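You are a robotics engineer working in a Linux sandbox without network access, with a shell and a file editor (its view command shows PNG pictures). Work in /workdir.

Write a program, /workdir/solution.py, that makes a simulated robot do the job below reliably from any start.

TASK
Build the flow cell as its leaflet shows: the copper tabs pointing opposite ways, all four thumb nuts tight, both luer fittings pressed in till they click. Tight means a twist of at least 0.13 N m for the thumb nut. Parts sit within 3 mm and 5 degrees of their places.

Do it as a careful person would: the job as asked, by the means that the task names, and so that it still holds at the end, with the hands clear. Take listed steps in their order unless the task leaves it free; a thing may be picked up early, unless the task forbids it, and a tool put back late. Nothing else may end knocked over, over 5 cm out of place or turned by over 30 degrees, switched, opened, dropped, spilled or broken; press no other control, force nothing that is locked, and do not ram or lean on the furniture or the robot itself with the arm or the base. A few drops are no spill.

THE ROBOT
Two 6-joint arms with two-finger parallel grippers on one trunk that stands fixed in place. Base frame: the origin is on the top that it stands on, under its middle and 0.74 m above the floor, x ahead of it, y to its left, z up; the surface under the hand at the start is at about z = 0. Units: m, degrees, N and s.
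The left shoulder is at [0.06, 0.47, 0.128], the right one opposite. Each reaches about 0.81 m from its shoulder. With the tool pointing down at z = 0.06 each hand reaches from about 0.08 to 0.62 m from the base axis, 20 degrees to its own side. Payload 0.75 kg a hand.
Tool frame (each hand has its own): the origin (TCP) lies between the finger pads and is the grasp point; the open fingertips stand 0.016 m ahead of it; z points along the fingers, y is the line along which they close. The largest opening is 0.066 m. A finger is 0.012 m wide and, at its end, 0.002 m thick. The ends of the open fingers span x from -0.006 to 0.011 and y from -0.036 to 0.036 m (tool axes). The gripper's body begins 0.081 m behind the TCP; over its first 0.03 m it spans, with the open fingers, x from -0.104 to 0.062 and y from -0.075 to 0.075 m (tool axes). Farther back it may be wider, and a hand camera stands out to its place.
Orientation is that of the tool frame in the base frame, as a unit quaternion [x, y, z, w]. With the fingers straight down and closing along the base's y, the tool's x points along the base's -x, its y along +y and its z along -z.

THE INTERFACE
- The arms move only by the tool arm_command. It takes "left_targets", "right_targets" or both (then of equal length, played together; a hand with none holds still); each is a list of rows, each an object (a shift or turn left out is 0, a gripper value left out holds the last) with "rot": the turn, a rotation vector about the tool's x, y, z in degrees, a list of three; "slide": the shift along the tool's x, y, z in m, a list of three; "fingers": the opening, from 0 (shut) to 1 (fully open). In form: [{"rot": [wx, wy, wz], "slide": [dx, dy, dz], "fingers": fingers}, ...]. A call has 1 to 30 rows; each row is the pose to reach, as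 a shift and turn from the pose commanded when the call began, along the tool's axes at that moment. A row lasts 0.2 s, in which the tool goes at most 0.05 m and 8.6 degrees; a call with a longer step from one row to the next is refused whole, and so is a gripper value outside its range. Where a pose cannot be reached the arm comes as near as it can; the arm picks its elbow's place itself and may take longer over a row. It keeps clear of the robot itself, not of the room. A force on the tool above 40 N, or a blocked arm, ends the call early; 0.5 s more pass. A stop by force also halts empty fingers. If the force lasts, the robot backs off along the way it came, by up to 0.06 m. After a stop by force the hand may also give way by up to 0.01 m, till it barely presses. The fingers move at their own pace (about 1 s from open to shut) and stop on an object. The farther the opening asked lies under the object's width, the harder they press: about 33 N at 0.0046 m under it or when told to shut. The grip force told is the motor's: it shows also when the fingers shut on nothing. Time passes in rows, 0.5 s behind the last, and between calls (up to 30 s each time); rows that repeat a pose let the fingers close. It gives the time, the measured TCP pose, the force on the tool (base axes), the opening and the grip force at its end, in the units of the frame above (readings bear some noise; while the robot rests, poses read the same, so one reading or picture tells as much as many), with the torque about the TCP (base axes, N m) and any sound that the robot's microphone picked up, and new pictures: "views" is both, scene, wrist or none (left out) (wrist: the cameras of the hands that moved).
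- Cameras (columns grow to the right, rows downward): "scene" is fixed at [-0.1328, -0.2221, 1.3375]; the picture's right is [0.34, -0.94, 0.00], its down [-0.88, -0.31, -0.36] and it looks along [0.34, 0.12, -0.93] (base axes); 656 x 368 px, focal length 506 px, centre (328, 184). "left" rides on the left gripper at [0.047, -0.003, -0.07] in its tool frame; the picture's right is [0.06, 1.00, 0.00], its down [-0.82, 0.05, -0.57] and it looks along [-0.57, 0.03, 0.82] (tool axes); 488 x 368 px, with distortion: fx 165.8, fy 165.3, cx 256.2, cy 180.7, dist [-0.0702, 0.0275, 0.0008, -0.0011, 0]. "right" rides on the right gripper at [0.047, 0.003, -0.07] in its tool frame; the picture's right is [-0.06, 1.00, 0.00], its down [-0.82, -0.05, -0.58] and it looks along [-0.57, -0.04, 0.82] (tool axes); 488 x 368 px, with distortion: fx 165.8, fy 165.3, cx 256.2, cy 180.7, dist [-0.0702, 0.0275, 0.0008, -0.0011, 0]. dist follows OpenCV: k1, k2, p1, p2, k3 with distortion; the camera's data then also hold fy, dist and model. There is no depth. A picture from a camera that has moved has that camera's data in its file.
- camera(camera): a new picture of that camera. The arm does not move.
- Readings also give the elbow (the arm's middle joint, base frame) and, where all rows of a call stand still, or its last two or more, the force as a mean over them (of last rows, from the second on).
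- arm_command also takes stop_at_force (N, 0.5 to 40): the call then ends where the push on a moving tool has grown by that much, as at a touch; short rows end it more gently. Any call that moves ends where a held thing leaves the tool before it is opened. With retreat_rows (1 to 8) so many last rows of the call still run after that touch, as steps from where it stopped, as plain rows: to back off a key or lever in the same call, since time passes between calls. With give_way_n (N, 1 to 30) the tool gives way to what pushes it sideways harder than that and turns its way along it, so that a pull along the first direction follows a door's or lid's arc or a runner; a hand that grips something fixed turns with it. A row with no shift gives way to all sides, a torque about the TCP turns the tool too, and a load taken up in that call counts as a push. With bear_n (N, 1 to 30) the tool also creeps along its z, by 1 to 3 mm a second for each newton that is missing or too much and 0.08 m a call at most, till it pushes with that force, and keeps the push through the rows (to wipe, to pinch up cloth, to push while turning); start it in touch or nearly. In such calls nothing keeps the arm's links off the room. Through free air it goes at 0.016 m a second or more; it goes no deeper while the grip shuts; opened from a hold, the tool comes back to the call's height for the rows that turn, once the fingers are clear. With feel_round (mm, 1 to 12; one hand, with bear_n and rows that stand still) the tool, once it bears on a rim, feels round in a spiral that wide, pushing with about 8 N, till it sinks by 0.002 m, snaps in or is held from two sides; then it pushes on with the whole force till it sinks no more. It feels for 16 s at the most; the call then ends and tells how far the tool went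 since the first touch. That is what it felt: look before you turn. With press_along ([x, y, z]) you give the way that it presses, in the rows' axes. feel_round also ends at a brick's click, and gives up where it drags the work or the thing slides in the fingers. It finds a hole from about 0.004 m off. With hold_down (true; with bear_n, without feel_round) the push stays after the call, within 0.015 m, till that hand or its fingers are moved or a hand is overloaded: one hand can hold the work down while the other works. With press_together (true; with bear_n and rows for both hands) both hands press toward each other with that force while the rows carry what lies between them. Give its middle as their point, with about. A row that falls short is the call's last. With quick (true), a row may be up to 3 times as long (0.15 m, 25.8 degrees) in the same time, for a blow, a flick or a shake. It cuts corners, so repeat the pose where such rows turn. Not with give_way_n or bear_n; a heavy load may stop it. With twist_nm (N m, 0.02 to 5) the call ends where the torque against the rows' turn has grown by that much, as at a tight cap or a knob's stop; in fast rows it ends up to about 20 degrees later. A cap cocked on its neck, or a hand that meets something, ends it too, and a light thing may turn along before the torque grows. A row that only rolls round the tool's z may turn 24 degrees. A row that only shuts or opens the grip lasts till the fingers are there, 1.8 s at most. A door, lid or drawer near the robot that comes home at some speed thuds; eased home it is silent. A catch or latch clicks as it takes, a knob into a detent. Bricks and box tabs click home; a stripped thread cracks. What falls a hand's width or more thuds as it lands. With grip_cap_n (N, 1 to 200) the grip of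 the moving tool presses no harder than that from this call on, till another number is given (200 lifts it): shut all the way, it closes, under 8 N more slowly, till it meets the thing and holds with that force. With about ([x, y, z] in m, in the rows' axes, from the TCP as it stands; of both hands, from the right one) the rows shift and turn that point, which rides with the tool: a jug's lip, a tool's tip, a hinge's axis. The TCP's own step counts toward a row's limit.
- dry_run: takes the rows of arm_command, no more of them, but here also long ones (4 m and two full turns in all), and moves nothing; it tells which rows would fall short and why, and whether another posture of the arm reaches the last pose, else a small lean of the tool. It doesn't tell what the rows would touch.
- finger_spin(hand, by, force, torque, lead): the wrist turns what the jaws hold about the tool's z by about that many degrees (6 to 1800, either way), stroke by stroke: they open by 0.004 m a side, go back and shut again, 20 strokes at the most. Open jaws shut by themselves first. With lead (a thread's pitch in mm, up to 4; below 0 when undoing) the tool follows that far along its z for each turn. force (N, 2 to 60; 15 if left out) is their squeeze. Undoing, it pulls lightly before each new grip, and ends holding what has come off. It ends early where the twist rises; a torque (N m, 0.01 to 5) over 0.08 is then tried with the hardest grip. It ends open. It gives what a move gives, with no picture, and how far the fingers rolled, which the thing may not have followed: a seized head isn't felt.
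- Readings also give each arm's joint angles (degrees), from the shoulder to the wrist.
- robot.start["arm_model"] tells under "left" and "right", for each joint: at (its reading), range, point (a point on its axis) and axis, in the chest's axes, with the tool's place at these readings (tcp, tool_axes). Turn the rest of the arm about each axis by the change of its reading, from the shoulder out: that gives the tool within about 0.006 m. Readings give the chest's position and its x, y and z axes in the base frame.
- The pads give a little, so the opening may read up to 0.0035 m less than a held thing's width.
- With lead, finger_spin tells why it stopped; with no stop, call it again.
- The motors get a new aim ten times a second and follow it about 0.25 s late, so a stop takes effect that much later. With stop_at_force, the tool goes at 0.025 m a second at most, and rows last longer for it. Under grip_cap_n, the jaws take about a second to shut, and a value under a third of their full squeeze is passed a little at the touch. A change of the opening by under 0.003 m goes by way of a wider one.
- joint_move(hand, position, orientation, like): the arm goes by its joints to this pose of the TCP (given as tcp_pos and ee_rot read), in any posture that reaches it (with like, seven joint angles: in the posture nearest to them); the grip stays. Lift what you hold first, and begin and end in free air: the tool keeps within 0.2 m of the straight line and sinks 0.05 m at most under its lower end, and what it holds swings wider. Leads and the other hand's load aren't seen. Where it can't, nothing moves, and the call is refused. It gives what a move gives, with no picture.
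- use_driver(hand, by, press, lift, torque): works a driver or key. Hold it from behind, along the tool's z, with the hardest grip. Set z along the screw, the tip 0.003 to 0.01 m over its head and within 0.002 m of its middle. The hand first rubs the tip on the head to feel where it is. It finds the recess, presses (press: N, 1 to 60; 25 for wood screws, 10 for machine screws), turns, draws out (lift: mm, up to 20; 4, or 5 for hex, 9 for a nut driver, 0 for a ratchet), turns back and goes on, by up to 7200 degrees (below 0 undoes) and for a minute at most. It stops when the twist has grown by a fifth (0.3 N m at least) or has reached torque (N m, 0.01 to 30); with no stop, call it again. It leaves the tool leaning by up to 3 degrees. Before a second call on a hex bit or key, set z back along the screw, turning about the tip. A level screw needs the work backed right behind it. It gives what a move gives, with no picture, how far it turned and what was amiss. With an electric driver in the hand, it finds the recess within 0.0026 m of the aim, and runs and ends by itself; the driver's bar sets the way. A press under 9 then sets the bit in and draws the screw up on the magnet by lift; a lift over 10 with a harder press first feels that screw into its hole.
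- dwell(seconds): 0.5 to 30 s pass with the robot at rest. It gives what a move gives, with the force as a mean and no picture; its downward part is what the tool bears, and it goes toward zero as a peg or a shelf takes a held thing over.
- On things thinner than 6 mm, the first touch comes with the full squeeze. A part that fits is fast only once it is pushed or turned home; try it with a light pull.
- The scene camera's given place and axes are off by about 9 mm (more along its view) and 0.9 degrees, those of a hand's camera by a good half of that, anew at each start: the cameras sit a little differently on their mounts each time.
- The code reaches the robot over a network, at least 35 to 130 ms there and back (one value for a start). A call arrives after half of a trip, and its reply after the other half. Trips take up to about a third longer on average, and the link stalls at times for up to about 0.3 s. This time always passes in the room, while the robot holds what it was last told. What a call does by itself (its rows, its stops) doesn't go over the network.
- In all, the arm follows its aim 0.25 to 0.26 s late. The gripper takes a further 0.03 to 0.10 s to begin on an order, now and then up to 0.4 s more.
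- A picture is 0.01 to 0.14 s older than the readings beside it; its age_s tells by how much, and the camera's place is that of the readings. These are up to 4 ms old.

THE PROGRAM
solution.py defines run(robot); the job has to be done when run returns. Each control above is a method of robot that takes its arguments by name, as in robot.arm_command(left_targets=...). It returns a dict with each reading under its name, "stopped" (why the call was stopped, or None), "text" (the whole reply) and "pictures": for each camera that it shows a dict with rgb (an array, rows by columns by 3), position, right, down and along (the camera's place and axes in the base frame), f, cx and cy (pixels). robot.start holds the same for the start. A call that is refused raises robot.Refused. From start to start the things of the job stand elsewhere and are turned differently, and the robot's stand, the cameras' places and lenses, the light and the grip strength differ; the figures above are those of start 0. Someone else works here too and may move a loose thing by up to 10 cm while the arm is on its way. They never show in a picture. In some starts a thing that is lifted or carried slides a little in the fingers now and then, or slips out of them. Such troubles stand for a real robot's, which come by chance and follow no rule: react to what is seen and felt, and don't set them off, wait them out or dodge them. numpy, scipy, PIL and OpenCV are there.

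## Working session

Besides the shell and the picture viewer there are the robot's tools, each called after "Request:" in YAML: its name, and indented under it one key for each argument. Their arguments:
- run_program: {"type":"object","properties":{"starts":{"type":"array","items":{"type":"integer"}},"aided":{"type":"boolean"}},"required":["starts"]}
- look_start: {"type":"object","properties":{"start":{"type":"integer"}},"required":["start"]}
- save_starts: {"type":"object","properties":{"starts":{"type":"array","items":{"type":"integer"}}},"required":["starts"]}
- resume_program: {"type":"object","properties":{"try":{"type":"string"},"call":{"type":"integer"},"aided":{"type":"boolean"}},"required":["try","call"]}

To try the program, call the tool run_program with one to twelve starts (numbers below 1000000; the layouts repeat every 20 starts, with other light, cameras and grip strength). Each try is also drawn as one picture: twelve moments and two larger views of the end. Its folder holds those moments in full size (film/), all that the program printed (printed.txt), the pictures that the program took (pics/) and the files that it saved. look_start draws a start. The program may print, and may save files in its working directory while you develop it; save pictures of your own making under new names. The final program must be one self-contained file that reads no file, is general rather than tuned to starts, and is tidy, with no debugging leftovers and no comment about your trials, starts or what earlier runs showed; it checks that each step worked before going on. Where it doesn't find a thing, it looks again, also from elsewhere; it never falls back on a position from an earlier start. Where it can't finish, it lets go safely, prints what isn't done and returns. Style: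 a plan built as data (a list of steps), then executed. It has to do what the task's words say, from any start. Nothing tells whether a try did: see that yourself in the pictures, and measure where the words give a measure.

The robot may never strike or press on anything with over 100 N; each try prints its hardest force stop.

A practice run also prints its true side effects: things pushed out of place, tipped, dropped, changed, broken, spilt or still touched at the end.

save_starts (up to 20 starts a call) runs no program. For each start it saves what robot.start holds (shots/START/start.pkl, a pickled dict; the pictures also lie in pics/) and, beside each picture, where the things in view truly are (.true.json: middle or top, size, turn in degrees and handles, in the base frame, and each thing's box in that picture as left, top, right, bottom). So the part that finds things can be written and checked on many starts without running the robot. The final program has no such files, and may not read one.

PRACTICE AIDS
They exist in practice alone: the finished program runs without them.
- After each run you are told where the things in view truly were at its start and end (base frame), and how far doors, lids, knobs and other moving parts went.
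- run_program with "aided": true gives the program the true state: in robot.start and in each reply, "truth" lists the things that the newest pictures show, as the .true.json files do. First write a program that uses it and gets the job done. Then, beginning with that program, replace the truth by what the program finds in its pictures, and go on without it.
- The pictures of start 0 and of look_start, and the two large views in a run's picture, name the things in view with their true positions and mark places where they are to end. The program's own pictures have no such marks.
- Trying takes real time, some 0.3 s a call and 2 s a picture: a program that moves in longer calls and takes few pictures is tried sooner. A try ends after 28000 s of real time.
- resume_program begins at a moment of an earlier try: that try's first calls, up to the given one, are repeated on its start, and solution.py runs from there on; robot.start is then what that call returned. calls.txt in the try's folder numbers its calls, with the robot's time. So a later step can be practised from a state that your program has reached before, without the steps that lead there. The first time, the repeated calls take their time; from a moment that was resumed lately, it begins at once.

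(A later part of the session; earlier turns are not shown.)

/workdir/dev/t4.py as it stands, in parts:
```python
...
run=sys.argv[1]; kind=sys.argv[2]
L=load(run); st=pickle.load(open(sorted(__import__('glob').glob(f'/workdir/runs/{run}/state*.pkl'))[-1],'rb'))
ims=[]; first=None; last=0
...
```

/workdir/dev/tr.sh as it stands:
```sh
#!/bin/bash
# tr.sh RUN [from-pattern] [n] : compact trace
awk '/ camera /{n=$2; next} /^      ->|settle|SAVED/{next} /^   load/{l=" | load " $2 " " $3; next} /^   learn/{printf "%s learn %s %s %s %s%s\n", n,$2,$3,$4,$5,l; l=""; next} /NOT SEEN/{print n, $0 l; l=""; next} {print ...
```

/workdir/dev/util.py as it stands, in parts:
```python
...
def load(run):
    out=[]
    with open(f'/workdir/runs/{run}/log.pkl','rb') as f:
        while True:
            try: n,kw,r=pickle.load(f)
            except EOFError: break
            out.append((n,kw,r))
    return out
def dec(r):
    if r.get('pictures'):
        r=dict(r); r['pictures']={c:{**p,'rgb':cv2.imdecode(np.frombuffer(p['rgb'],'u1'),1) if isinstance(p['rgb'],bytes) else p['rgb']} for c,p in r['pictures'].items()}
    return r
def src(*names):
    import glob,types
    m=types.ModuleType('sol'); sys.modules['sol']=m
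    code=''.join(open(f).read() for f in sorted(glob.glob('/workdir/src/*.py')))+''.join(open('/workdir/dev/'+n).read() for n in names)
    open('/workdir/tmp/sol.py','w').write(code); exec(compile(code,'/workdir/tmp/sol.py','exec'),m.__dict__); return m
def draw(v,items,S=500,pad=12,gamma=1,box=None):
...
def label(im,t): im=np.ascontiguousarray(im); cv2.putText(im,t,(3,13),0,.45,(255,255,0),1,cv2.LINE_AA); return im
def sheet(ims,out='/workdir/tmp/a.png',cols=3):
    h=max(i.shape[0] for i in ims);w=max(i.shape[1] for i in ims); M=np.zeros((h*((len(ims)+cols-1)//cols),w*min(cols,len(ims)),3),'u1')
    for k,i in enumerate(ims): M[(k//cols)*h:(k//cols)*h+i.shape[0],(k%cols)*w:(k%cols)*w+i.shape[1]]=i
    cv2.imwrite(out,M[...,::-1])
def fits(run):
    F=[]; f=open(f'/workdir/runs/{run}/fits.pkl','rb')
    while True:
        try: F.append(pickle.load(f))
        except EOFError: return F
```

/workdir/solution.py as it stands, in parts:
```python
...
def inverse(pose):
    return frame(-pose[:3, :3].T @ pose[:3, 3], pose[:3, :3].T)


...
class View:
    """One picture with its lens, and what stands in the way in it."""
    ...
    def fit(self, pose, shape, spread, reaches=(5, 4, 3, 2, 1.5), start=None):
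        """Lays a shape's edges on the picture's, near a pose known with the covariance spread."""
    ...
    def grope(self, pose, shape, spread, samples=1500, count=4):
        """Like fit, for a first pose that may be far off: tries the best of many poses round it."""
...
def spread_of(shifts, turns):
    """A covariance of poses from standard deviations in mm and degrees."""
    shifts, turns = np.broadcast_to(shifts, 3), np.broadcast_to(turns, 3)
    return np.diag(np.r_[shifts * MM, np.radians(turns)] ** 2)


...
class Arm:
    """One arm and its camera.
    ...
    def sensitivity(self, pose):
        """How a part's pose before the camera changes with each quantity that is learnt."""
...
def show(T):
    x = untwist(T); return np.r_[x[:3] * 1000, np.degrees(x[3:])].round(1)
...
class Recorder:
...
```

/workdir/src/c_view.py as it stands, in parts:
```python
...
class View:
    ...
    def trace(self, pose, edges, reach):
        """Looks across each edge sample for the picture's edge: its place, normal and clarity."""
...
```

```bash
cd /workdir && for s in 52 49 46 50 56; do echo == $s; dev/tr.sh 025_start$s | awk '/STEP inlay felt/{p=1} /STEP stack gasket/{p=0} p' | grep -v "learn\|spot\|CHOICE\|candidate" | head -32 | cut -c1-150; done
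```

```text
== 52
STEP inlay felt attempt 0 call 267
 at grip [ 0.4 -1.2 -2.1 -0.2 -0.1 -0.1] 2.3
 width 0.0252 33.5
 miss [-0.6 -1.2 2. -0.4 0.1 0.1] [1.0, 1.2, 1.7]
 miss [ 0.1 0.7 0.4 0.1 -0.4 -0.1] [0.3, 0.9, 2.0]
 dip 0 [0. 5.]
 miss [ 0.2 4.4 -1.2 -0.1 -0.2 -0. ] [0.9, 1.9, 9.9]
 dip 0 [0. 0.]
 grope 0.69 0.96
 miss [ 0.7 0.3 -3.6 -1. 1.8 0. ] [0.7, 1.4, 1.9]
STEP tuck_in felt attempt 0 call 297
 pat 0.042 False [ 0.3 -1.5 0.3] 14.7
 pat 0.012 False [ 1. 0.3 -0.3] 13.1
 truth cell base [0.304, -0.139, 0.041] -95.0 0 [0.0, 0.082]
 truth carbon felt block [0.304, -0.139, 0.046] -95.0 0 [0.043, 0.05]
== 49
STEP inlay felt attempt 0 call 327
 at grip [ 0.7 -1. -1.8 0.2 -0. 0.1] 2.2
 width 0.0255 33.4
 miss [ 0.3 -1.1 0.1 -0.1 -0.4 0.1] [1.1, 0.3, 2.7]
 dip 0 [0. 5.]
 miss [ 0.2 4.9 -1.7 0.1 -0.1 0. ] [1.4, 1.0, 8.6]
 dip 0 [0. 0.]
 miss [ 0.4 0.1 -3.2 0. 0.1 -0.1] [1.1, 0.7, 11.0]
STEP tuck_in felt attempt 0 call 355
 pat 0.042 False [1.3 0.1 0.3] 12.8
 pat 0.012 False [ 0.4 0.8 -0.4] 9.7
 truth cell base [0.308, -0.045, 0.041] -176.0 0 [0.0, 0.082]
 truth carbon felt block [0.308, -0.045, 0.046] -176.0 0 [0.043, 0.05]
== 46
STEP inlay felt attempt 0 call 189
 at grip [-0.5 0.2 -0.9 0.1 -0.1 0.2] 2.9
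 width 0.0254 33.2
211 NOT SEEN glimpse frame 0.41 0.34 | load 1.0 0.68
 miss [ 0.2 -0.5 1.1 -0.4 -0. 0.1] [0.1, 1.3, 1.8]
 dip 0 [0. 5.]
213 NOT SEEN glimpse frame 0.23 0.39 | load 1.0 0.66
 miss [ 0.3 4.4 -1.3 -0.3 -0.1 0. ] [1.1, 3.7, 8.4]
 dip 0 [0. 0.]
215 NOT SEEN glimpse frame 0.28 0.31 | load 0.93 0.66
 miss [ 0.7 -0.8 -0.3 -0.1 -0.2 0.1] [3.1, 5.4, 10.9]
 dip 1 [-0.3 0.3]
217 NOT SEEN glimpse frame 0.26 0.29 | load 0.93 0.66
 miss [ 0.7 -0.5 -0.5 -0.3 -0.2 0.1] [2.8, 6.2, 10.4]
 dip 2 [-0.5 -0. ]
219 NOT SEEN glimpse frame 0.22 0.34 | load 0.9 0.66
 miss [-0.2 -1. -0.5 -0.3 -0. 0. ] [2.5, 2.8, 8.8]
 dip 3 [-0. 1.3]
221 NOT SEEN glimpse frame 0.26 0.3 | load 0.93 0.66
 miss [ 0.6 0. -0.6 -0.4 0. 0.1] [2.5, 5.6, 9.4]
 dip 4 [-1.3 0.8]
 miss [-2.2 -0.5 -1.9 -0.1 0. -0. ] [0.8, 2.7, 8.2]
STEP tuck_in felt attempt 0 call 225
 pat 0.042 False [-0.1 -1.3 -0.7] 11.3
 pat 0.012 False [ 1.4 -1.2 6.5] 12.8
 pat 0.012 True [ 0.5 -0.9 6.8] 10.3
 pat 0.012 True [ 1.1 -0.6 6.8] 9.8
 truth cell base [0.361, -0.033, 0.041] -66.0 0 [0.0, 0.082]
 truth carbon felt block [0.364, -0.035, 0.054] -66.0 0 [0.051, 0.058]
TROUBLE tuck_in felt the felt stands out of the frame
 truth: [('cell', [361, -33, 41], -66.0, 0), ('copper', [260, 250, 16], 90.0, 0), ('gasket', [350, 115, 16], -90.0, 0), ('graphite', [440, 115, 18], -
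STEP tuck_in felt attempt 1 call 266
== 50
STEP inlay felt attempt 0 call 181
 at grip [-0.5 0.4 -0. -0. 0.1 -0.1] 1.9
 width 0.0255 32.7
 miss [ 0.4 -0.5 1.2 -0.3 -0.4 0.2] [0.0, 1.0, 3.1]
 dip 0 [0. 5.]
 miss [ 0.2 5.1 -1.7 0.1 0.2 0.1] [1.7, 0.6, 10.0]
 dip 0 [0. 0.]
 miss [ 0.3 -0.7 0.2 -0.1 -0.2 -0. ] [2.1, 1.0, 10.3]
 dip 1 [-0.1 0.3]
208 NOT SEEN glimpse frame 0.47 0.33 | load 0.96 0.64
 miss [ 0.1 -0.4 0.2 -0.2 -0.1 -0.2] [2.7, 3.7, 12.6]
 dip 2 [-0.1 -0.1]
210 NOT SEEN glimpse frame 0.44 0.38 | load 0.96 0.64
 miss [ 0.6 -0.5 0.2 -0. 0. -0.1] [3.4, 4.2, 10.9]
 dip 3 [0. 1.]
 miss [-0.4 0.7 -1.5 0.1 0.6 -0.2] [3.4, 1.6, 10.8]
 dip 4 [-0.9 0.2]
 miss [-0.3 0. -1.4 0.1 0.1 -0.1] [0.4, 0.1, 8.4]
 dip 5 [ 0.6 -0.2]
 miss [ 1.9 -0.2 -1.7 -0.2 -0.1 -0.2] [1.5, 0.6, 10.9]
STEP tuck_in felt attempt 0 call 219
 pat 0.042 False [ 0.4 -0.5 -0.8] 13.4
 pat 0.012 False [ 1.2 -0.5 3.6] 10.6
 pat 0.012 True [0.6 0.3 3.4] 10.6
 pat 0.012 True [ 0.1 -1.2 3.7] 12.0
 truth cell base [0.336, -0.024, 0.041] -95.0 0 [0.0, 0.082]
 truth carbon felt block [0.336, -0.025, 0.05] -95.0 11 [0.043, 0.058]
TROUBLE tuck_in felt the felt stands out of the frame
 truth: [('cell', [336, -24, 41], -95.0, 0), ('copper', [256, 290, 16], 94.0, 0), ('gasket', [437, 292, 16], -86.0, 0), ('graphite', [445, 168, 18], -
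STEP tuck_in felt attempt 1 call 264
 pat 0.042 False [ 1.3 -0.3 -0.8] 14.6
 pat 0.012 False [ 0.1 -0.5 3.5] 9.5
== 56
STEP inlay felt attempt 0 call 166
 at grip [-0.9 -1. -0.9 0.1 -0. 0.2] 2.3
 width 0.0255 28.6
 miss [-0.2 -0.2 1.2 -0.2 -0.2 0.1] [-0.5, 0.5, 2.7]
 dip 0 [0. 5.]
 miss [-0.3 4.6 -1.2 -0.3 -0. 0.1] [-0.5, 1.9, 8.2]
 dip 0 [0. 0.]
 miss [-1.4 0.3 -0.2 0.3 0.1 -0.3] [-2.0, -1.2, 9.3]
 dip 1 [ 0.6 -0.1]
 miss [ 0.1 -0.6 -2. -0.1 -0.2 -0. ] [0.0, 3.0, 11.2]
STEP tuck_in felt attempt 0 call 197
 pat 0.042 False [ 0.6 -0.6 0.5] 13.7
 pat 0.012 False [ 0.3 -0.3 -0.4] 11.8
 truth cell base [0.303, -0.04, 0.041] -85.0 0 [0.0, 0.082]
 truth carbon felt block [0.303, -0.04, 0.046] -86.0 0 [0.043, 0.05]
```

```bash
cd /workdir && cat > dev/steps.py <<'E'
import sys,re
for run in sys.argv[1:]:
    out=[];cur=None
    for l in open(f'/workdir/runs/{run}/trace.txt'):
        if l.startswith('STEP'):
            w=l.split(); name=' '.join(w[1:w.index('attempt')])
            if cur and cur[0]==name: cur[2]+=1
            else: cur=[name,0,1,'']; out.append(cur)
        elif l.startswith('   dip'): cur[1]+=1
        elif l.startswith('   pat'): cur[1]+=1
        elif l.startswith('CHOICE'): w=l.split(); i=w.index('tilt'); cur[3]=w[i-2][0].upper()+w[i+1]
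    print(run,' '.join(f"{n.replace('stack ','').replace('inlay ','').replace('put_on ','n').replace('press_in ','L').replace('bed_down ','bed:')[:8]}({c}):{d}"+(f"x{a}" if a>1 else '') for n,d,a,c in out if d or a>1))
E
python3 dev/steps.py $(ls runs | grep ^025_); dev/tr.sh 025_start52 | awk '/STEP stack graphite attempt 0/{p++} p==1' | head -100 | grep -v "spot\|CHOICE\|candidate" | cut -c1-150 | paste - - - | cut -c1-250 | tr '\t' '|'
```

```text
025_start41 copper(R0):1 graphite(R0):1 gasket(R10):1 frame(R0):1 membrane(R0):1 frame(R10):1 felt(R0):51x6 tuck_in ():2 gasket(L28):17x3 graphite(R20):1 copper(L28):1 end plat(L28):1x2 bed:end ():1 n0(R0):1x2 n1(R0):1 n2(R0):1 n3(R10):1x6 tighten ():0x3 L0(R0):2 L1(R20):1
025_start43 copper(R0):1 graphite(R0):1 gasket(L10):1 bed:gask():1 frame(R0):1 membrane(R0):3 frame(L10):1 felt(R0):20x3 tuck_in ():2 gasket(L10):1 graphite(L10):1 copper(L0):1 end plat(L10):1 n0(R10):1 n1(R10):1 n2(R0):1 n3(R28):1 L0(R0):1 L1(R0):4x6
025_start46 copper(R0):1 graphite(R0):2 bed:grap():1 gasket(L20):1 frame(R0):2 membrane(R0):1 frame(L20):1 felt(R0):6 tuck_in ():24x6
025_start47 copper(R0):1 graphite(R0):1 bed:grap():1 gasket(L20):1 frame(R0):1 membrane(R0):1 frame(R10):1 felt(R0):54x6
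025_start49 copper(R0):6 graphite(R0):16x2 gasket(L28):25x4 frame(R0):5 membrane(R0):2 bed:memb():1 frame(R28):1 felt(R0):2 tuck_in ():2 gasket(L28):1 graphite(L28):1 bed:grap():1 copper(L28):0x6
025_start50 copper(R0):1 graphite(R0):1 gasket(L20):1 frame(R0):6 membrane(R0):2 frame(L20):1 felt(R0):7 tuck_in ():8x2 gasket(L20):9x2 graphite(L10):1 copper(L10):1 end plat(L10):1 bed:end ():1 n0(R10):1 n1(R0):1 n1(L20):48x6
025_start52 copper(R0):6 bed:copp():1 graphite(R0):18x3 bed:grap():1 gasket(R20):1 frame(R0):1 membrane(R0):1 frame(R0):1 felt(R0):2 tuck_in ():2 gasket(L35):12x2 graphite(L28):1 copper(R28):26x4 end plat(R35):1 n0(R0):1 n1(R10):1 n2(R0):1 n3(R10):1 tighten ():0x2 tighten ():0x2 L0(R0):1 L1(R0):2
025_start54 copper(R0):1 graphite(R0):1 gasket(R0):1 frame(R0):1 membrane(R0):1 bed:memb():1 frame(R0):1 felt(R35):0x6
025_start55 copper(R0):1 graphite(R0):1 gasket(R20):1 frame(R0):1 membrane(R0):1 frame(R10):1 felt(R0):54x6
025_start56 copper(R0):2 graphite(R0):1 gasket(L10):2 frame(L10):1 membrane(R0):1 frame(R0):1 felt(R0):3 tuck_in ():2 gasket(L10):1 bed:gask():1 graphite(L10):1 copper(L10):1 end plat(L10):1 n0(R0):1 n1(R0):1 n2(R10):1 n3(R10):1 n3(R20):0x6
025_start57 copper(R20):1 graphite(R0):1x2 gasket(R0):1 frame(R0):1 membrane(R0):1 frame(R0):1 felt(R35):0x6
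025_start59 copper(R0):4 graphite(R10):5 gasket(L10):1 frame(R0):1 membrane(R0):1 frame(L10):1 felt(R0):23x3 tuck_in ():2 gasket(L10):1 graphite(L10):1 copper(L10):1 end plat(L10):1 bed:end ():1 n0(R35):1 n1(L20):1 n2(R10):1 n3(R0):1 tighten ():0x2 L0(R0):1 L1(R0):1
STEP stack graphite attempt 0 call 61|65 learn graphite 0.96 1.0 innov|69 learn graphite 0.92 1.0 innov
 at grip [ 0.4 0.2 -0.2 -0.1 0. -0.1] 1.0| width 0.0566 33.0|77 learn cell 0.8 1.0 innov | load 0.86 0.91
79 NOT SEEN glimpse cell 0.35 0.2 | load 0.84 0.91|82 NOT SEEN glimpse cell 0.15 0.22 | load 0.87 0.91| miss [-0.3 -0.2 -0.7 0. 0.2 0.2] [1.1, 1.7, 2.5]
 dip 0 [0. 0.]|84 NOT SEEN glimpse cell 0.22 0.21 | load 0.87 0.91| miss [ 0.7 -0.7 0.3 -0.5 0.1 0. ] [-2.4, -0.3, 15.8]
 dip 1 [-0.3 0.3]|86 NOT SEEN glimpse cell 0.38 0.21 | load 0.9 0.91| miss [-0.2 -0.6 0.4 -0.5 0.2 0.2] [-1.2, -0.4, 16.0]
 dip 2 [-0.2 0. ]|88 NOT SEEN glimpse cell 0.19 0.21 | load 0.87 0.91| miss [ 0.4 -0.2 0.2 0.2 -0. 0. ] [-2.0, -0.6, 17.9]
 dip 3 [0.1 1. ]|90 NOT SEEN glimpse cell 0.2 0.21 | load 0.89 0.91| miss [ 0.5 0. 0.3 -0.2 0. 0.3] [-1.3, -0.7, 16.9]
 dip 4 [-1.2 0.5]|92 NOT SEEN glimpse cell 0.17 0.21 | load 0.89 0.91| miss [-1. -1.1 0.4 -0.4 0. -0.3] [-1.1, -0.8, 17.1]
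 dip 5 [0.5 0.5]|94 NOT SEEN glimpse cell 0.15 0.22 | load 0.9 0.91| miss [ 0.4 -0.4 0.2 -0.1 -0. 0. ] [-1.4, 0.3, 16.9]
 dip 6 [-0.4 2. ]|96 NOT SEEN glimpse cell 0.34 0.21 | load 0.9 0.91| miss [-0.3 1.1 0.4 -0.3 -0. 0.1] [-1.9, -1.1, 15.9]
 dip 7 [-0.7 -0.2]|98 NOT SEEN glimpse cell 0.2 0.22 | load 0.89 0.91| miss [-0.5 -0.6 0.3 -0.4 0.1 0.2] [-0.6, -1.1, 16.9]
TROUBLE stack graphite the graphite won't go in| truth: [('cell', [304, -139, 41], -95.0, 0), ('copper', [142, 145, 16], 114.0, 0), ('gasket', [280, 59, 16], -66.0, 0), ('frame', [198, 22, 19], -66.|STEP stack graphite attempt 1 call 99
102 learn cell 0.8 0.99 innov | load 0.92 0.91|104 NOT SEEN glimpse cell 0.41 0.22 | load 0.88 0.91|106 NOT SEEN glimpse cell 0.41 0.22 | load 0.89 0.91
 miss [ 0.2 -0.8 0.5 0.7 -0.1 0.1] [-1.2, 0.7, 1.1]| dip 8 [1.2 0.5]|108 NOT SEEN glimpse cell 0.37 0.23 | load 0.92 0.91
 miss [ 2. 0.7 -0.1 0.1 -0. 0.3] [-0.6, -1.0, 15.3]| dip 9 [-1.6 0.5]|110 NOT SEEN glimpse cell 0.41 0.22 | load 0.95 0.91
 miss [-0.7 1.2 -0.2 -0.3 -0.1 0.1] [-0.9, -0.8, 15.9]| dip 10 [ 0.1 -1.7]|112 NOT SEEN glimpse cell 0.38 0.23 | load 0.94 0.91
 miss [ 0.8 -1.2 -0. 0.1 -0.1 0.3] [0.4, 0.1, 14.9]| dip 11 [-0.2 1.1]|114 NOT SEEN glimpse cell 0.38 0.23 | load 0.95 0.91
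 miss [ 0.3 1.8 -0.4 0.1 -0. 0.1] [-1.9, -1.0, 16.4]| dip 12 [-2. -1.4]|116 NOT SEEN glimpse cell 0.38 0.22 | load 0.92 0.91
 miss [-2. -0.6 -0.5 0.3 0.4 0.2] [-1.0, -0.4, 15.1]| dip 13 [ 1.4 -1. ]|118 NOT SEEN glimpse cell 0.42 0.24 | load 0.92 0.91
 miss [ 2.5 -1.3 -0.4 -0.2 -0.1 -0.1] [-0.7, -0.4, 14.5]| dip 14 [-1.7 1.2]|120 NOT SEEN glimpse cell 0.37 0.23 | load 0.91 0.91
 miss [-1.5 1.7 -0.4 0.1 -0.1 0.1] [-3.1, -2.2, 15.7]| dip 15 [-0.7 -2.2]|122 NOT SEEN glimpse cell 0.37 0.24 | load 0.91 0.91
 miss [ 0.2 -2.3 -0.2 0.1 -0. 0.3] [-0.8, -1.5, 16.1]|TROUBLE stack graphite the graphite won't go in| truth: [('cell', [304, -139, 41], -95.0, 0), ('copper', [142, 145, 16], 114.0, 0), ('gasket', [280, 59, 16], -66.0, 0), ('frame', [198, 22, 19], -6
STEP stack graphite attempt 2 call 127|129 learn graphite 0.94 1.0 innov|131 learn graphite 0.91 1.0 innov
 at grip [-0.1 0.2 0.5 -0.2 -0.1 0.3] 2.0| width 0.0568 32.5|138 learn cell 0.82 1.0 innov | load 0.86 0.91
140 NOT SEEN glimpse cell 0.4 0.2 | load 0.87 0.9|144 NOT SEEN glimpse cell 0.34 0.2 | load 0.89 0.9| miss [-0.6 0.3 -0.3 0.3 -0.1 -0.1] [0.2, 1.5, 1.9]
 dip 0 [0. 0.]|146 NOT SEEN glimpse cell 0.21 0.2 | load 0.89 0.9| miss [-0.3 -0.6 -0.1 -0.1 0.2 0.3] [0.3, -1.0, 16.7]
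 dip 1 [0.1 0.2]|148 NOT SEEN glimpse cell 0.34 0.19 | load 0.89 0.9| miss [-1.8 1.1 -7.9 0.1 0. 0. ] [-0.8, 0.1, 2.6]
 down [-1.7 1.4 6.4 0.4 0.2 -0.2] [-1.9, -0.3, 4.6]|STEP bed_down graphite attempt 0 call 151| CHECK graphite 0.59 0.79 [-2.6 1.4 0.5 0.8 0. 0.1]
 truth cell base [0.304, -0.139, 0.041] -95.0 0 [0.0, 0.082]| truth graphite electrode [0.304, -0.138, 0.029] -95.0 0 [0.026, 0.031]| pat 0.048 False [-0.2 -0.1 0.4] 15.8
 CHECK graphite 0.66 0.81 [-2.5 1.5 0.5 -0.3 -1.2 0.2]| truth cell base [0.304, -0.139, 0.041] -95.0 0 [0.0, 0.082]| truth graphite electrode [0.304, -0.138, 0.029] -95.0 0 [0.026, 0.031]
STEP stack gasket attempt 0 call 163||
```

```bash
cd /workdir/dev && cat fits.py; grep -A3 -E "# (77|79|102|138) camera" ../runs/025_start52/trace.txt | cut -c1-200; python3 fits.py 025_start52 77,79,82,138 cell 2 640
```

```text
# usage: fits.py run first last [kind] [cols] [size]  -> tmp/a.png : overlays of the fits made on these calls' pictures
from util import *
m=src()
run=sys.argv[1]; want=set()
for a in sys.argv[2].split(','):
    a=a.split('-'); want|=set(range(int(a[0]),int(a[-1])+1))
kind=sys.argv[3] if len(sys.argv)>3 and sys.argv[3]!='-' else None
cols=int(sys.argv[4]) if len(sys.argv)>4 else 3; S=int(sys.argv[5]) if len(sys.argv)>5 else 560
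L={e[2].get('n',i):e for i,e in enumerate(load(run))}; F={}
with open(f'/workdir/runs/{run}/fits.pkl','rb') as f:
    while True:
        try: e=pickle.load(f)
        except EOFError: break
        if e[0] and e[0][0] in want and (kind is None or e[1]==kind): 
            d=F.setdefault(e[0],{})
            if e[1] not in d or e[5]>d[e[1]][5]: d[e[1]]=e
ims=[]
for n in sorted(want):
    if n not in L or not L[n][2].get('pictures'): continue
    for c,p in dec(L[n][2])['pictures'].items():
        v=m.View(p); es=[e for e in F.get((n,c),{}).values() if len(e[4])]
        if kind and not es: continue
        box=None if kind else (0,0,v.rgb.shape[1],v.rgb.shape[0])
        ims.append(label(draw(v,[(e[3],e[4]) for e in es],S=S,box=box,gamma=.8),f'{n} '+' '.join(f'{e[1]} {e[5]:.2f}/{e[6]:.0f}' for e in es)))
sheet(ims,cols=cols)
   # 77 camera right
   load 0.86 0.91 [-0.  -0.  -0.2  0.3  0.2 -0. ]
   learn cell 0.8 1.0 innov [ 0.5 -0.9 -0.8 -0.1 -0.2 -0.3] offs [ 0.4  0.1 -0.1 -1.5  1.1  0.4] sd [0.1 0.3 0.4]
      -> [ 303.8 -136.4   -0.2   87.     0.1]
   # 79 camera right
   load 0.84 0.91 [-0.1 -0.  -0.   0.4 -0.   0. ]
   NOT SEEN glimpse cell 0.35 0.2
   settle 0 [ 1.9 -0.7  0.2] 0.0
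--
   # 102 camera right
   load 0.92 0.91 [ 0.1  0.  -0.  -0.5  0.   0. ]
   learn cell 0.8 0.99 innov [ 0.3  0.5  0.2 -0.  -0.  -0.1] offs [ 0.3  0.1 -0.  -1.5  1.1  0.4] sd [0.2 0.4 0.5]
      -> [ 303.2 -136.3    0.    86.9    0. ]
--
   # 138 camera right
   load 0.86 0.91 [ 0.1  0.1 -0.2 -0.2  0.3  0.1]
   learn cell 0.82 1.0 innov [-0.2 -0.3 -0.1 -0.2 -0.2 -0.1] offs [ 0.4  0.2 -0.1 -1.4  1.2  0.6] sd [0.1 0.3 0.4]
      -> [ 303.  -137.    -0.1   86.7    0.1]
```

View /workdir/tmp/a.png

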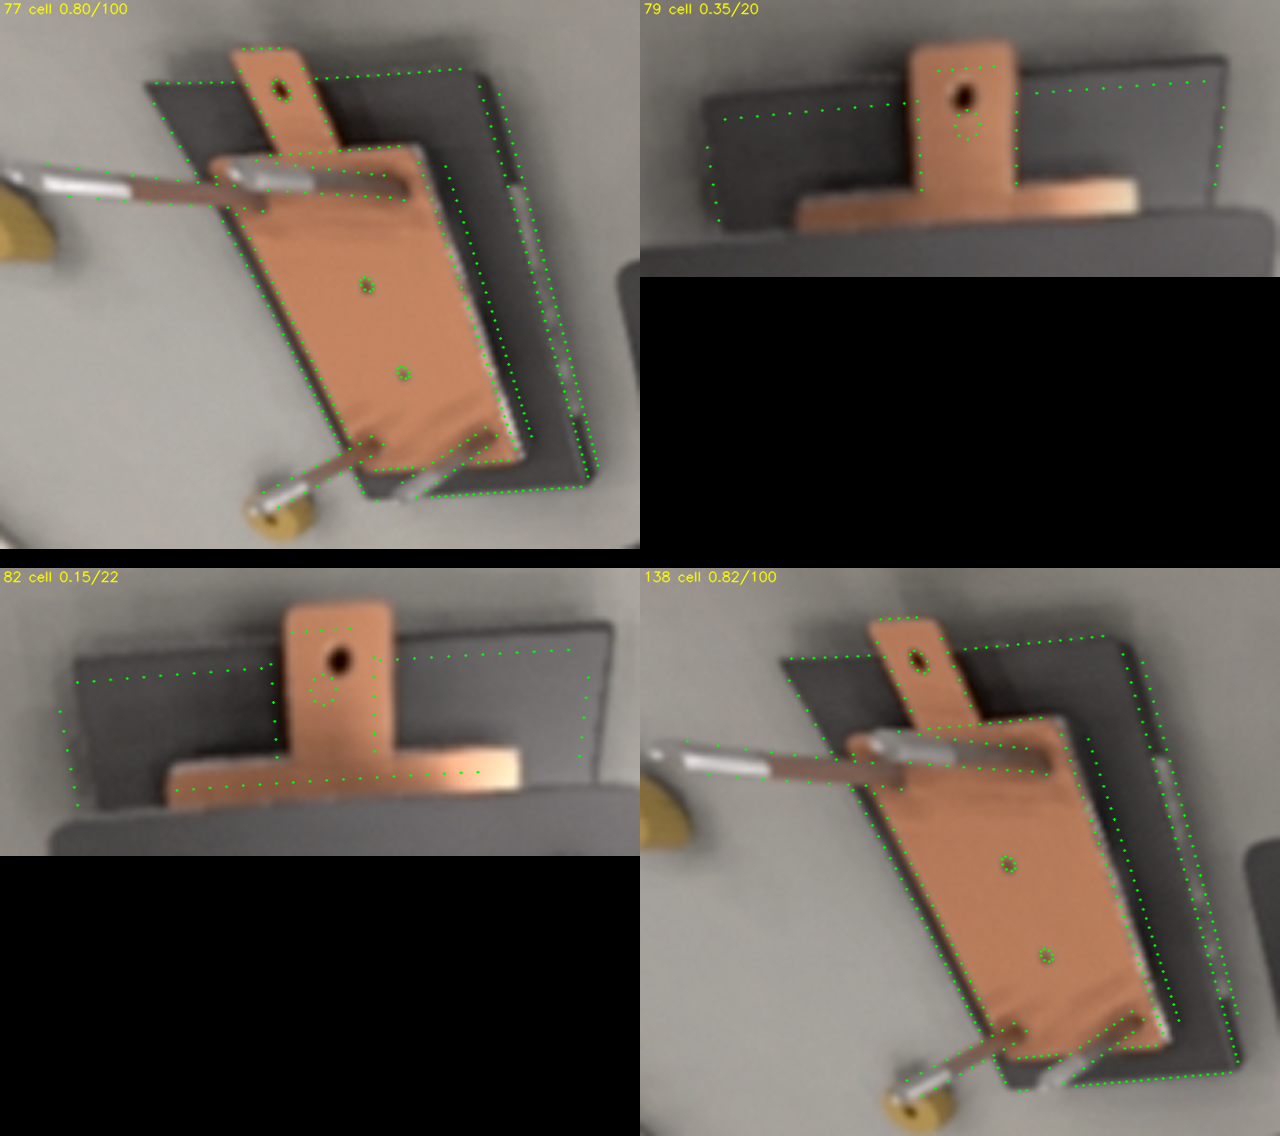

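```bash
cd /workdir/dev && cat util.py; cat > replay.py <<'E'
"""replay(run, hook): runs the run's own solution.py against its logged replies; hook(m) may patch the module first."""
from util import *
import types, tempfile
class End(BaseException): pass
class Robot:
    class Refused(Exception): pass
    def __init__(s, run, last):
        s.L = load(run); s.start = dec(s.L[0][2]); s.i = 0; s.last = last
    def __getattr__(s, name):
        def f(**kw):
            s.i += 1
            if s.i >= len(s.L) or s.i > s.last: raise End
            n, k, r = s.L[s.i]
            if n != name: print("diverged at", s.i, n, name); raise End
            return dec(r)
        return f
def replay(run, hook, last=10**9, first=0):
    os.chdir(tempfile.mkdtemp(dir='/tmp'))
    m = types.ModuleType('sol'); sys.modules['sol'] = m
    exec(compile(open(f'/workdir/runs/{run}/solution.py').read(), 'sol', 'exec'), m.__dict__)
    m.save = lambda *a: None; m.View.fit = m._fit
    robot = Robot(run, last); m.R = robot
    m.Recorder.dump = lambda *a: None
    if first:
        import glob
        n = max(int(f.split('state')[1][:-4]) for f in glob.glob(f'/workdir/runs/{run}/state*.pkl') if int(f.split('state')[1][:-4]) <= first)
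        m.RESUME = (run, n); robot.i = n
    hook(m)
    try: m.run(robot)
    except End: pass
    return m
E
cat > r1.py <<'E'
from replay import *
def hook(m):
    g=m.Arm.glimpse
    def glimpse(s,view,part):
        slope=s.sensitivity(part.pose); S=slope@s.doubt@slope.T; p=m.inverse(view.pose)@part.pose
        a=view.fit(p,part.edges,S,(3,2,2,1.5)); b=view.grope(p,part.edges,S+m.spread_of(2,0.5))
        print(m.R.i,s.side[0],part.kind,'sd',(np.sqrt(np.diag(S))*[1e3,1e3,1e3,57,57,57]).round(1),f'narrow {a.support:.2f}/{a.shown:.2f}',m.show(m.inverse(p)@a.pose),f'wide {b.support:.2f}/{b.shown:.2f}',m.show(m.inverse(p)@b.pose))
        g(s,view,part)
    m.Arm.glimpse=glimpse
replay(sys.argv[1],hook,int(sys.argv[3]),int(sys.argv[2]))
E
python3 r1.py 025_start52 0 90; python3 r1.py 025_start49 0 75;  python3 r1.py 025_start46 189 224
```

```text
import pickle,cv2,numpy as np,os,sys
def load(run):
    out=[]
    with open(f'/workdir/runs/{run}/log.pkl','rb') as f:
        while True:
            try: n,kw,r=pickle.load(f)
            except EOFError: break
            out.append((n,kw,r))
    return out
def dec(r):
    if r.get('pictures'):
        r=dict(r); r['pictures']={c:{**p,'rgb':cv2.imdecode(np.frombuffer(p['rgb'],'u1'),1) if isinstance(p['rgb'],bytes) else p['rgb']} for c,p in r['pictures'].items()}
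    return r
def src(*names):
    import glob,types
    m=types.ModuleType('sol'); sys.modules['sol']=m
    code=''.join(open(f).read() for f in sorted(glob.glob('/workdir/src/*.py')))+''.join(open('/workdir/dev/'+n).read() for n in names)
    open('/workdir/tmp/sol.py','w').write(code); exec(compile(code,'/workdir/tmp/sol.py','exec'),m.__dict__); return m
def draw(v,items,S=500,pad=12,gamma=1,box=None):
    U=[v.pixels(E[:,:3]@T[:3,:3].T+T[:3,3]) for T,E in items]
    if box is None:
        A=np.vstack(U); x0,y0=np.maximum(A.min(0)-pad,0).astype(int); x1,y1=(A.max(0)+pad).astype(int)
    else: x0,y0,x1,y1=box
    c=v.rgb[y0:y1,x0:x1]
    if c.size==0: c=v.rgb; x0=y0=0
    c=((c/255.)**gamma*255).astype('u1'); S=S/max(c.shape[:2])
    im=cv2.resize(c,None,fx=S,fy=S,interpolation=cv2.INTER_CUBIC)
    for k,uv in enumerate(U):
        for u in np.clip(uv,-999,999): cv2.circle(im,tuple(np.round(((u-(x0,y0)+.5)*S-.5)*16).astype(int).tolist()),12,[(0,255,0),(0,0,255),(255,0,255),(0,255,255)][k%4],-1,cv2.LINE_AA,4)
    return im
def label(im,t): im=np.ascontiguousarray(im); cv2.putText(im,t,(3,13),0,.45,(255,255,0),1,cv2.LINE_AA); return im
def sheet(ims,out='/workdir/tmp/a.png',cols=3):
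    h=max(i.shape[0] for i in ims);w=max(i.shape[1] for i in ims); M=np.zeros((h*((len(ims)+cols-1)//cols),w*min(cols,len(ims)),3),'u1')
    for k,i in enumerate(ims): M[(k//cols)*h:(k//cols)*h+i.shape[0],(k%cols)*w:(k%cols)*w+i.shape[1]]=i
    cv2.imwrite(out,M[...,::-1])
def fits(run):
    F=[]; f=open(f'/workdir/runs/{run}/fits.pkl','rb')
    while True:
        try: F.append(pickle.load(f))
        except EOFError: return F
30 r cell sd [3.8 1.5 1.1 0.3 0.2 0.3] narrow 0.35/0.10 [-0.6  1.8  0.2  0.1  0.1  0. ] wide 0.99/0.14 [-4.4  1.7  0.5  0.   0.2  0. ]
33 r cell sd [3.7 1.5 1.1 0.3 0.2 0.3] narrow 0.32/0.13 [0.6 1.8 0.  0.1 0.1 0. ] wide 0.87/0.15 [-3.  -0.1  5.6  0.   0.1  0.1]
35 r cell sd [3.7 1.5 1.1 0.3 0.2 0.3] narrow 0.34/0.14 [0.8 1.5 0.4 0.1 0.  0. ] wide 0.86/0.16 [-3.2 -0.2  5.4  0.1  0.1  0.2]
37 r cell sd [3.7 1.5 1.1 0.3 0.2 0.3] narrow 0.37/0.15 [-0.9  1.8 -0.   0.1  0.1  0. ] wide 0.88/0.16 [-3.2 -0.1  5.5  0.1  0.   0.1]
39 r cell sd [3.7 1.5 1.1 0.3 0.2 0.3] narrow 0.35/0.14 [-0.8  1.9  0.1  0.1  0.1  0. ] wide 0.88/0.16 [-3.3  0.1  5.4  0.1  0.   0. ]
41 r cell sd [3.7 1.6 1.2 0.3 0.2 0.3] narrow 0.38/0.13 [0.2 1.7 0.3 0.1 0.  0. ] wide 0.85/0.16 [-3.5 -0.1  5.6  0.1  0.   0.1]
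43 r cell sd [3.7 1.5 1.2 0.3 0.2 0.3] narrow 0.41/0.15 [0.8 1.8 0.1 0.2 0.1 0. ] wide 0.84/0.19 [-3.6  1.7  0.3  0.2  0.2  0.1]
46 r cell sd [3.7 1.6 1.2 0.3 0.2 0.3] narrow 0.40/0.14 [ 0.5  1.7  0.6 -0.  -0.   0.2] wide 0.94/0.16 [-3.7  1.5  1.   0.3 -0.1  0.1]
79 r cell sd [3.  1.4 1.1 0.3 0.2 0.2] narrow 0.35/0.20 [-0.6  2.2  0.6  0.2  0.   0. ] wide 0.85/0.24 [-4.4  2.4  1.2  0.3  0.2  0.1]
82 r cell sd [2.9 1.4 1.1 0.3 0.2 0.3] narrow 0.15/0.22 [-0.5 -1.   0.1 -0.1 -0.  -0. ] wide 0.81/0.24 [-4.   2.7  1.1  0.3  0.1  0.2]
84 r cell sd [2.9 1.4 1.1 0.3 0.2 0.3] narrow 0.22/0.21 [ 0.8 -1.  -0.  -0.  -0.  -0. ] wide 0.87/0.24 [-3.6  2.4  0.9  0.5  0.2  0. ]
86 r cell sd [2.9 1.4 1.1 0.3 0.2 0.3] narrow 0.38/0.21 [0.2 2.5 0.8 0.2 0.  0.1] wide 0.86/0.24 [-3.8  2.2  1.1  0.5  0.2 -0. ]
88 r cell sd [2.9 1.4 1.1 0.3 0.2 0.3] narrow 0.19/0.21 [ 0.8 -1.4  0.3 -0.1 -0.1 -0. ] wide 0.87/0.24 [-3.8  2.4  0.8  0.4  0.3  0.1]
90 r cell sd [2.9 1.4 1.2 0.3 0.2 0.3] narrow 0.20/0.21 [ 0.7 -1.   0.4 -0.  -0.1 -0. ] wide 0.85/0.26 [-3.8  2.6  0.6  0.3  0.4  0.2]
30 r cell sd [3.6 1.2 1.6 0.3 0.3 0.3] narrow 0.45/0.10 [-0.4  0.4 -0.7  0.1 -0.  -0. ] wide 1.00/0.13 [-3.1  0.2 -0.8  0.  -0.  -0.2]
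33 r cell sd [3.6 1.2 1.6 0.3 0.3 0.3] narrow 0.43/0.10 [-0.7  0.4 -0.7  0.1 -0.  -0. ] wide 1.00/0.13 [-3.2  0.3 -0.8  0.   0.1 -0.1]
35 r cell sd [3.7 1.2 1.6 0.3 0.3 0.3] narrow 0.42/0.10 [-0.7  0.6 -0.9  0.1 -0.1 -0. ] wide 1.00/0.13 [-3.1  0.6 -1.1  0.   0.1 -0.1]
37 r cell sd [3.7 1.2 1.6 0.3 0.3 0.3] narrow 0.42/0.10 [-0.6  0.6 -0.8  0.1 -0.1 -0. ] wide 1.00/0.14 [-3.   0.6 -1.   0.   0.2 -0.1]
39 r cell sd [3.7 1.2 1.6 0.3 0.3 0.3] narrow 0.42/0.10 [-0.5  0.6 -0.8  0.1 -0.1 -0. ] wide 1.00/0.12 [-3.   0.4 -1.   0.   0.1 -0.2]
41 r cell sd [3.7 1.3 1.6 0.3 0.3 0.3] narrow 0.41/0.10 [-0.6  0.7 -0.8  0.1 -0.1 -0. ] wide 1.00/0.11 [-3.   0.6 -0.9  0.  -0.  -0.2]
43 r cell sd [3.7 1.3 1.7 0.3 0.3 0.3] narrow 0.43/0.10 [-0.7  0.6 -0.8  0.1 -0.1 -0. ] wide 1.00/0.14 [-3.1  0.5 -1.   0.   0.1 -0.1]
45 r cell sd [3.7 1.3 1.7 0.3 0.3 0.3] narrow 0.39/0.09 [-0.7  0.9 -0.7  0.2 -0.1 -0. ] wide 1.00/0.10 [-3.1  0.8 -0.9  0.  -0.  -0.2]
66 r cell sd [3.1 1.2 1.5 0.3 0.2 0.3] narrow 0.37/0.19 [-1.4 -0.4 -0.7 -0.1  0.   0. ] wide 1.00/0.20 [-4.2 -0.4 -0.8 -0.   0.  -0. ]
69 r cell sd [3.  1.2 1.5 0.3 0.2 0.3] narrow 0.45/0.20 [-1.5 -0.1 -0.6  0.   0.   0. ] wide 0.97/0.24 [-4.  -0.1 -0.9  0.   0.  -0. ]
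71 r cell sd [3.1 1.2 1.6 0.3 0.2 0.3] narrow 0.31/0.18 [ 0.3 -0.2 -1.  -0.   0.  -0. ] wide 0.96/0.23 [-4.1 -0.2 -0.9 -0.   0.1 -0.1]
73 r cell sd [3.1 1.2 1.6 0.3 0.2 0.3] narrow 0.43/0.19 [-1.6 -0.2 -0.8 -0.   0.  -0. ] wide 0.97/0.23 [-4.  -0.3 -0.9 -0.  -0.  -0. ]
75 r cell sd [3.1 1.2 1.6 0.3 0.2 0.3] narrow 0.38/0.22 [-1.7 -0.2 -0.7 -0.   0.  -0. ] wide 0.97/0.23 [-4.1 -0.2 -0.8 -0.  -0.  -0. ]
205 r cell sd [1.4 1.4 1.8 0.4 0.3 0.3] narrow 0.83/0.63 [-1.5  1.5  1.   0.5  0.1  0.3] wide 0.84/0.63 [-1.6  1.6  1.1  0.8 -0.   0.6]
207 r frame sd [3.3 2.5 0.9 0.4 0.4 1.1] narrow 0.57/0.35 [-0.8 -0.3  0.4 -0.   0.  -0.4] wide 0.98/0.34 [ 2.8 -0.4  0.5 -0.1  0.2 -0.3]
211 r frame sd [0.3 0.3 0.4 0.3 0.3 0.3] narrow 0.41/0.34 [ 0.3 -0.2 -0.  -0.   0.   0. ] wide 0.94/0.36 [ 3.8 -0.2 -0.1 -0.3 -0.1  0.1]
213 r frame sd [0.4 0.3 0.5 0.4 0.3 0.3] narrow 0.23/0.39 [-0.   0.1  0.2 -0.  -0.  -0.1] wide 0.61/0.45 [ 3.8  5.8 -0.  -0.1  0.4  0.2]
215 r frame sd [0.4 0.4 0.6 0.4 0.3 0.3] narrow 0.28/0.31 [ 0.2 -0.  -0.7  0.1  0.1 -0. ] wide 0.86/0.35 [ 4.1 -0.1 -0.8 -0.1 -0.5  0.1]
217 r frame sd [0.5 0.4 0.6 0.4 0.3 0.3] narrow 0.26/0.29 [-0.1 -0.1 -0.6  0.   0.  -0. ] wide 0.83/0.35 [ 4.1 -0.1 -0.7 -0.2 -0.5  0.2]
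219 r frame sd [0.5 0.5 0.6 0.4 0.3 0.3] narrow 0.22/0.34 [ 0.2  0.2 -0.7  0.1  0.  -0. ] wide 0.80/0.35 [ 3.4  0.2 -0.6 -0.1 -0.6  0.1]
221 r frame sd [0.5 0.5 0.7 0.4 0.3 0.3] narrow 0.26/0.30 [ 0.5 -0.1 -0.3  0.   0.   0.1] wide 0.83/0.34 [ 3.4 -0.1 -0.3 -0.2 -0.4  0.1]
223 r frame sd [0.6 0.5 0.7 0.4 0.3 0.3] narrow 0.55/0.29 [ 1.2  0.1  1.2 -0.2 -0.3  0.1] wide 0.82/0.35 [ 2.8  0.7 -0.4 -0.1 -0.5  0.1]
```

```bash
cd /workdir/dev && cat q1.py | head -20; python3 q1.py 025_start55 191-212 right | cut -c1-150; cat > f2.py <<'E'
# f2.py run calls x0,y0,x1,y1 cols size : all best fits drawn in a fixed box
from util import *
m=src(); run=sys.argv[1]; want=set()
for a in sys.argv[2].split(','):
    a=a.split('-'); want|=set(range(int(a[0]),int(a[-1])+1))
box=tuple(map(int,sys.argv[3].split(','))); cols=int(sys.argv[4]); S=int(sys.argv[5])
L={e[2].get('n',i):e for i,e in enumerate(load(run))}; F={}
for e in fits(run):
    if e[0] and e[0][0] in want:
        d=F.setdefault(e[0],{})
        if e[1] not in d or e[5]>d[e[1]][5]: d[e[1]]=e
ims=[]
for n in sorted(want):
    if n not in L or not L[n][2].get('pictures'): continue
    for c,p in dec(L[n][2])['pictures'].items():
        v=m.View(p); es=[e for e in F.get((n,c),{}).values() if len(e[4])]
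        ims.append(label(draw(v,[(e[3],e[4]) for e in es],S=S,box=box,gamma=.7),f'{n} '+' '.join(f'{e[1]} {e[5]:.2f}/{e[6]:.0f}' for e in es)))
sheet(ims,cols=cols)
E
python3 f2.py 025_start55 193,195,197,203 160,60,350,230 2 640
```

```text
from util import *
run=sys.argv[1]; a,b=map(int,sys.argv[2].split('-')); side=sys.argv[3] if len(sys.argv)>3 else 'right'
np.set_printoptions(precision=2,suppress=True,linewidth=200)
for n,kw,r in load(run):
    if a<=r['n']<=b and n!='camera':
        print(r['n'],n,len(kw.get(side+'_targets',[])),np.array(r[side+'_tcp_pos'])*1e3,r[side+'_joint angles'],'F',r[side+'_wrist_force'],'T',r[side+'_torque'],'w',r[side+'_grip_width'],r[side+'_grip_force'],r.get('stopped'),r.get('heard'))
191 arm_command 11 [ 352.9 -135.1   73.4] [50.4, 22.3, 0.0, 89.3, -3.7, 69.4, 87.8] F [-0.1, 1.4, 2.6] T [-0.04, 0.01, -0.07] w 0.0254 33.4 None None
192 arm_command 11 [ 352.2 -134.5   71.8] [50.5, 22.5, 0.0, 89.2, -3.6, 69.4, 87.8] F [-0.9, -1.4, 1.9] T [-0.01, -0.02, -0.04] w 0.0254 32.9 None Non
194 arm_command 15 [ 356.3 -129.6   64.3] [50.4, 23.9, 0.0, 88.5, -3.5, 68.3, 87.8] F [0.1, 1.5, 9.6] T [-0.09, -0.07, -0.12] w 0.0254 33.1 None None
196 arm_command 14 [ 353.1 -134.1   63.5] [50.3, 23.0, 0.0, 90.1, -3.5, 67.6, 87.6] F [-0.7, 1.0, 7.2] T [0.06, 0.15, -0.08] w 0.0254 33.0 None None
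198 arm_command 14 [ 353.1 -134.5   63.1] [50.2, 22.7, 0.0, 90.7, -3.2, 66.8, 87.3] F [-1.3, 0.1, 8.1] T [-0.01, 0.18, -0.04] w 0.0254 33.1 None None
200 arm_command 14 [ 352.8 -134.2   63.4] [50.4, 22.7, 0.0, 90.6, -3.5, 67.0, 87.6] F [-0.7, 0.2, 10.0] T [-0.02, 0.23, -0.09] w 0.0254 32.9 None None
202 arm_command 14 [ 352.8 -134.4   63.5] [50.4, 22.7, 0.0, 90.6, -3.7, 67.1, 87.6] F [0.1, 1.0, 9.2] T [0.02, 0.2, 0.0] w 0.0254 33.5 None None
204 arm_command 14 [ 351.5 -134.7   63.3] [50.4, 22.6, 0.0, 90.9, -3.3, 66.9, 87.9] F [0.7, 1.1, 5.9] T [-0.04, 0.17, -0.05] w 0.0254 33.1 None None
205 arm_command 4 [ 351.9 -134.2   63.1] [50.4, 22.6, 0.0, 90.9, -3.3, 66.6, 87.9] F [-2.4, -1.7, 11.5] T [-0.07, 0.32, -0.02] w 0.0254 32.4 None None
207 arm_command 14 [ 352.3 -135.7   63.2] [50.3, 22.5, 0.0, 91.1, -3.6, 66.8, 87.9] F [1.2, 2.3, 11.5] T [-0.21, 0.22, -0.05] w 0.0253 33.4 None None
209 arm_command 14 [ 352.8 -133.1   63.6] [50.4, 22.7, 0.0, 90.5, -3.4, 66.8, 87.7] F [-0.9, 1.3, 11.0] T [-0.07, -0.07, -0.11] w 0.025 33.0 None None
211 arm_command 14 [ 351.4 -135.7   63.9] [50.4, 22.3, 0.0, 91.1, -3.6, 66.8, 87.7] F [-1.9, -0.3, 10.6] T [-0.29, 0.05, -0.08] w 0.025 33.2 None None
```

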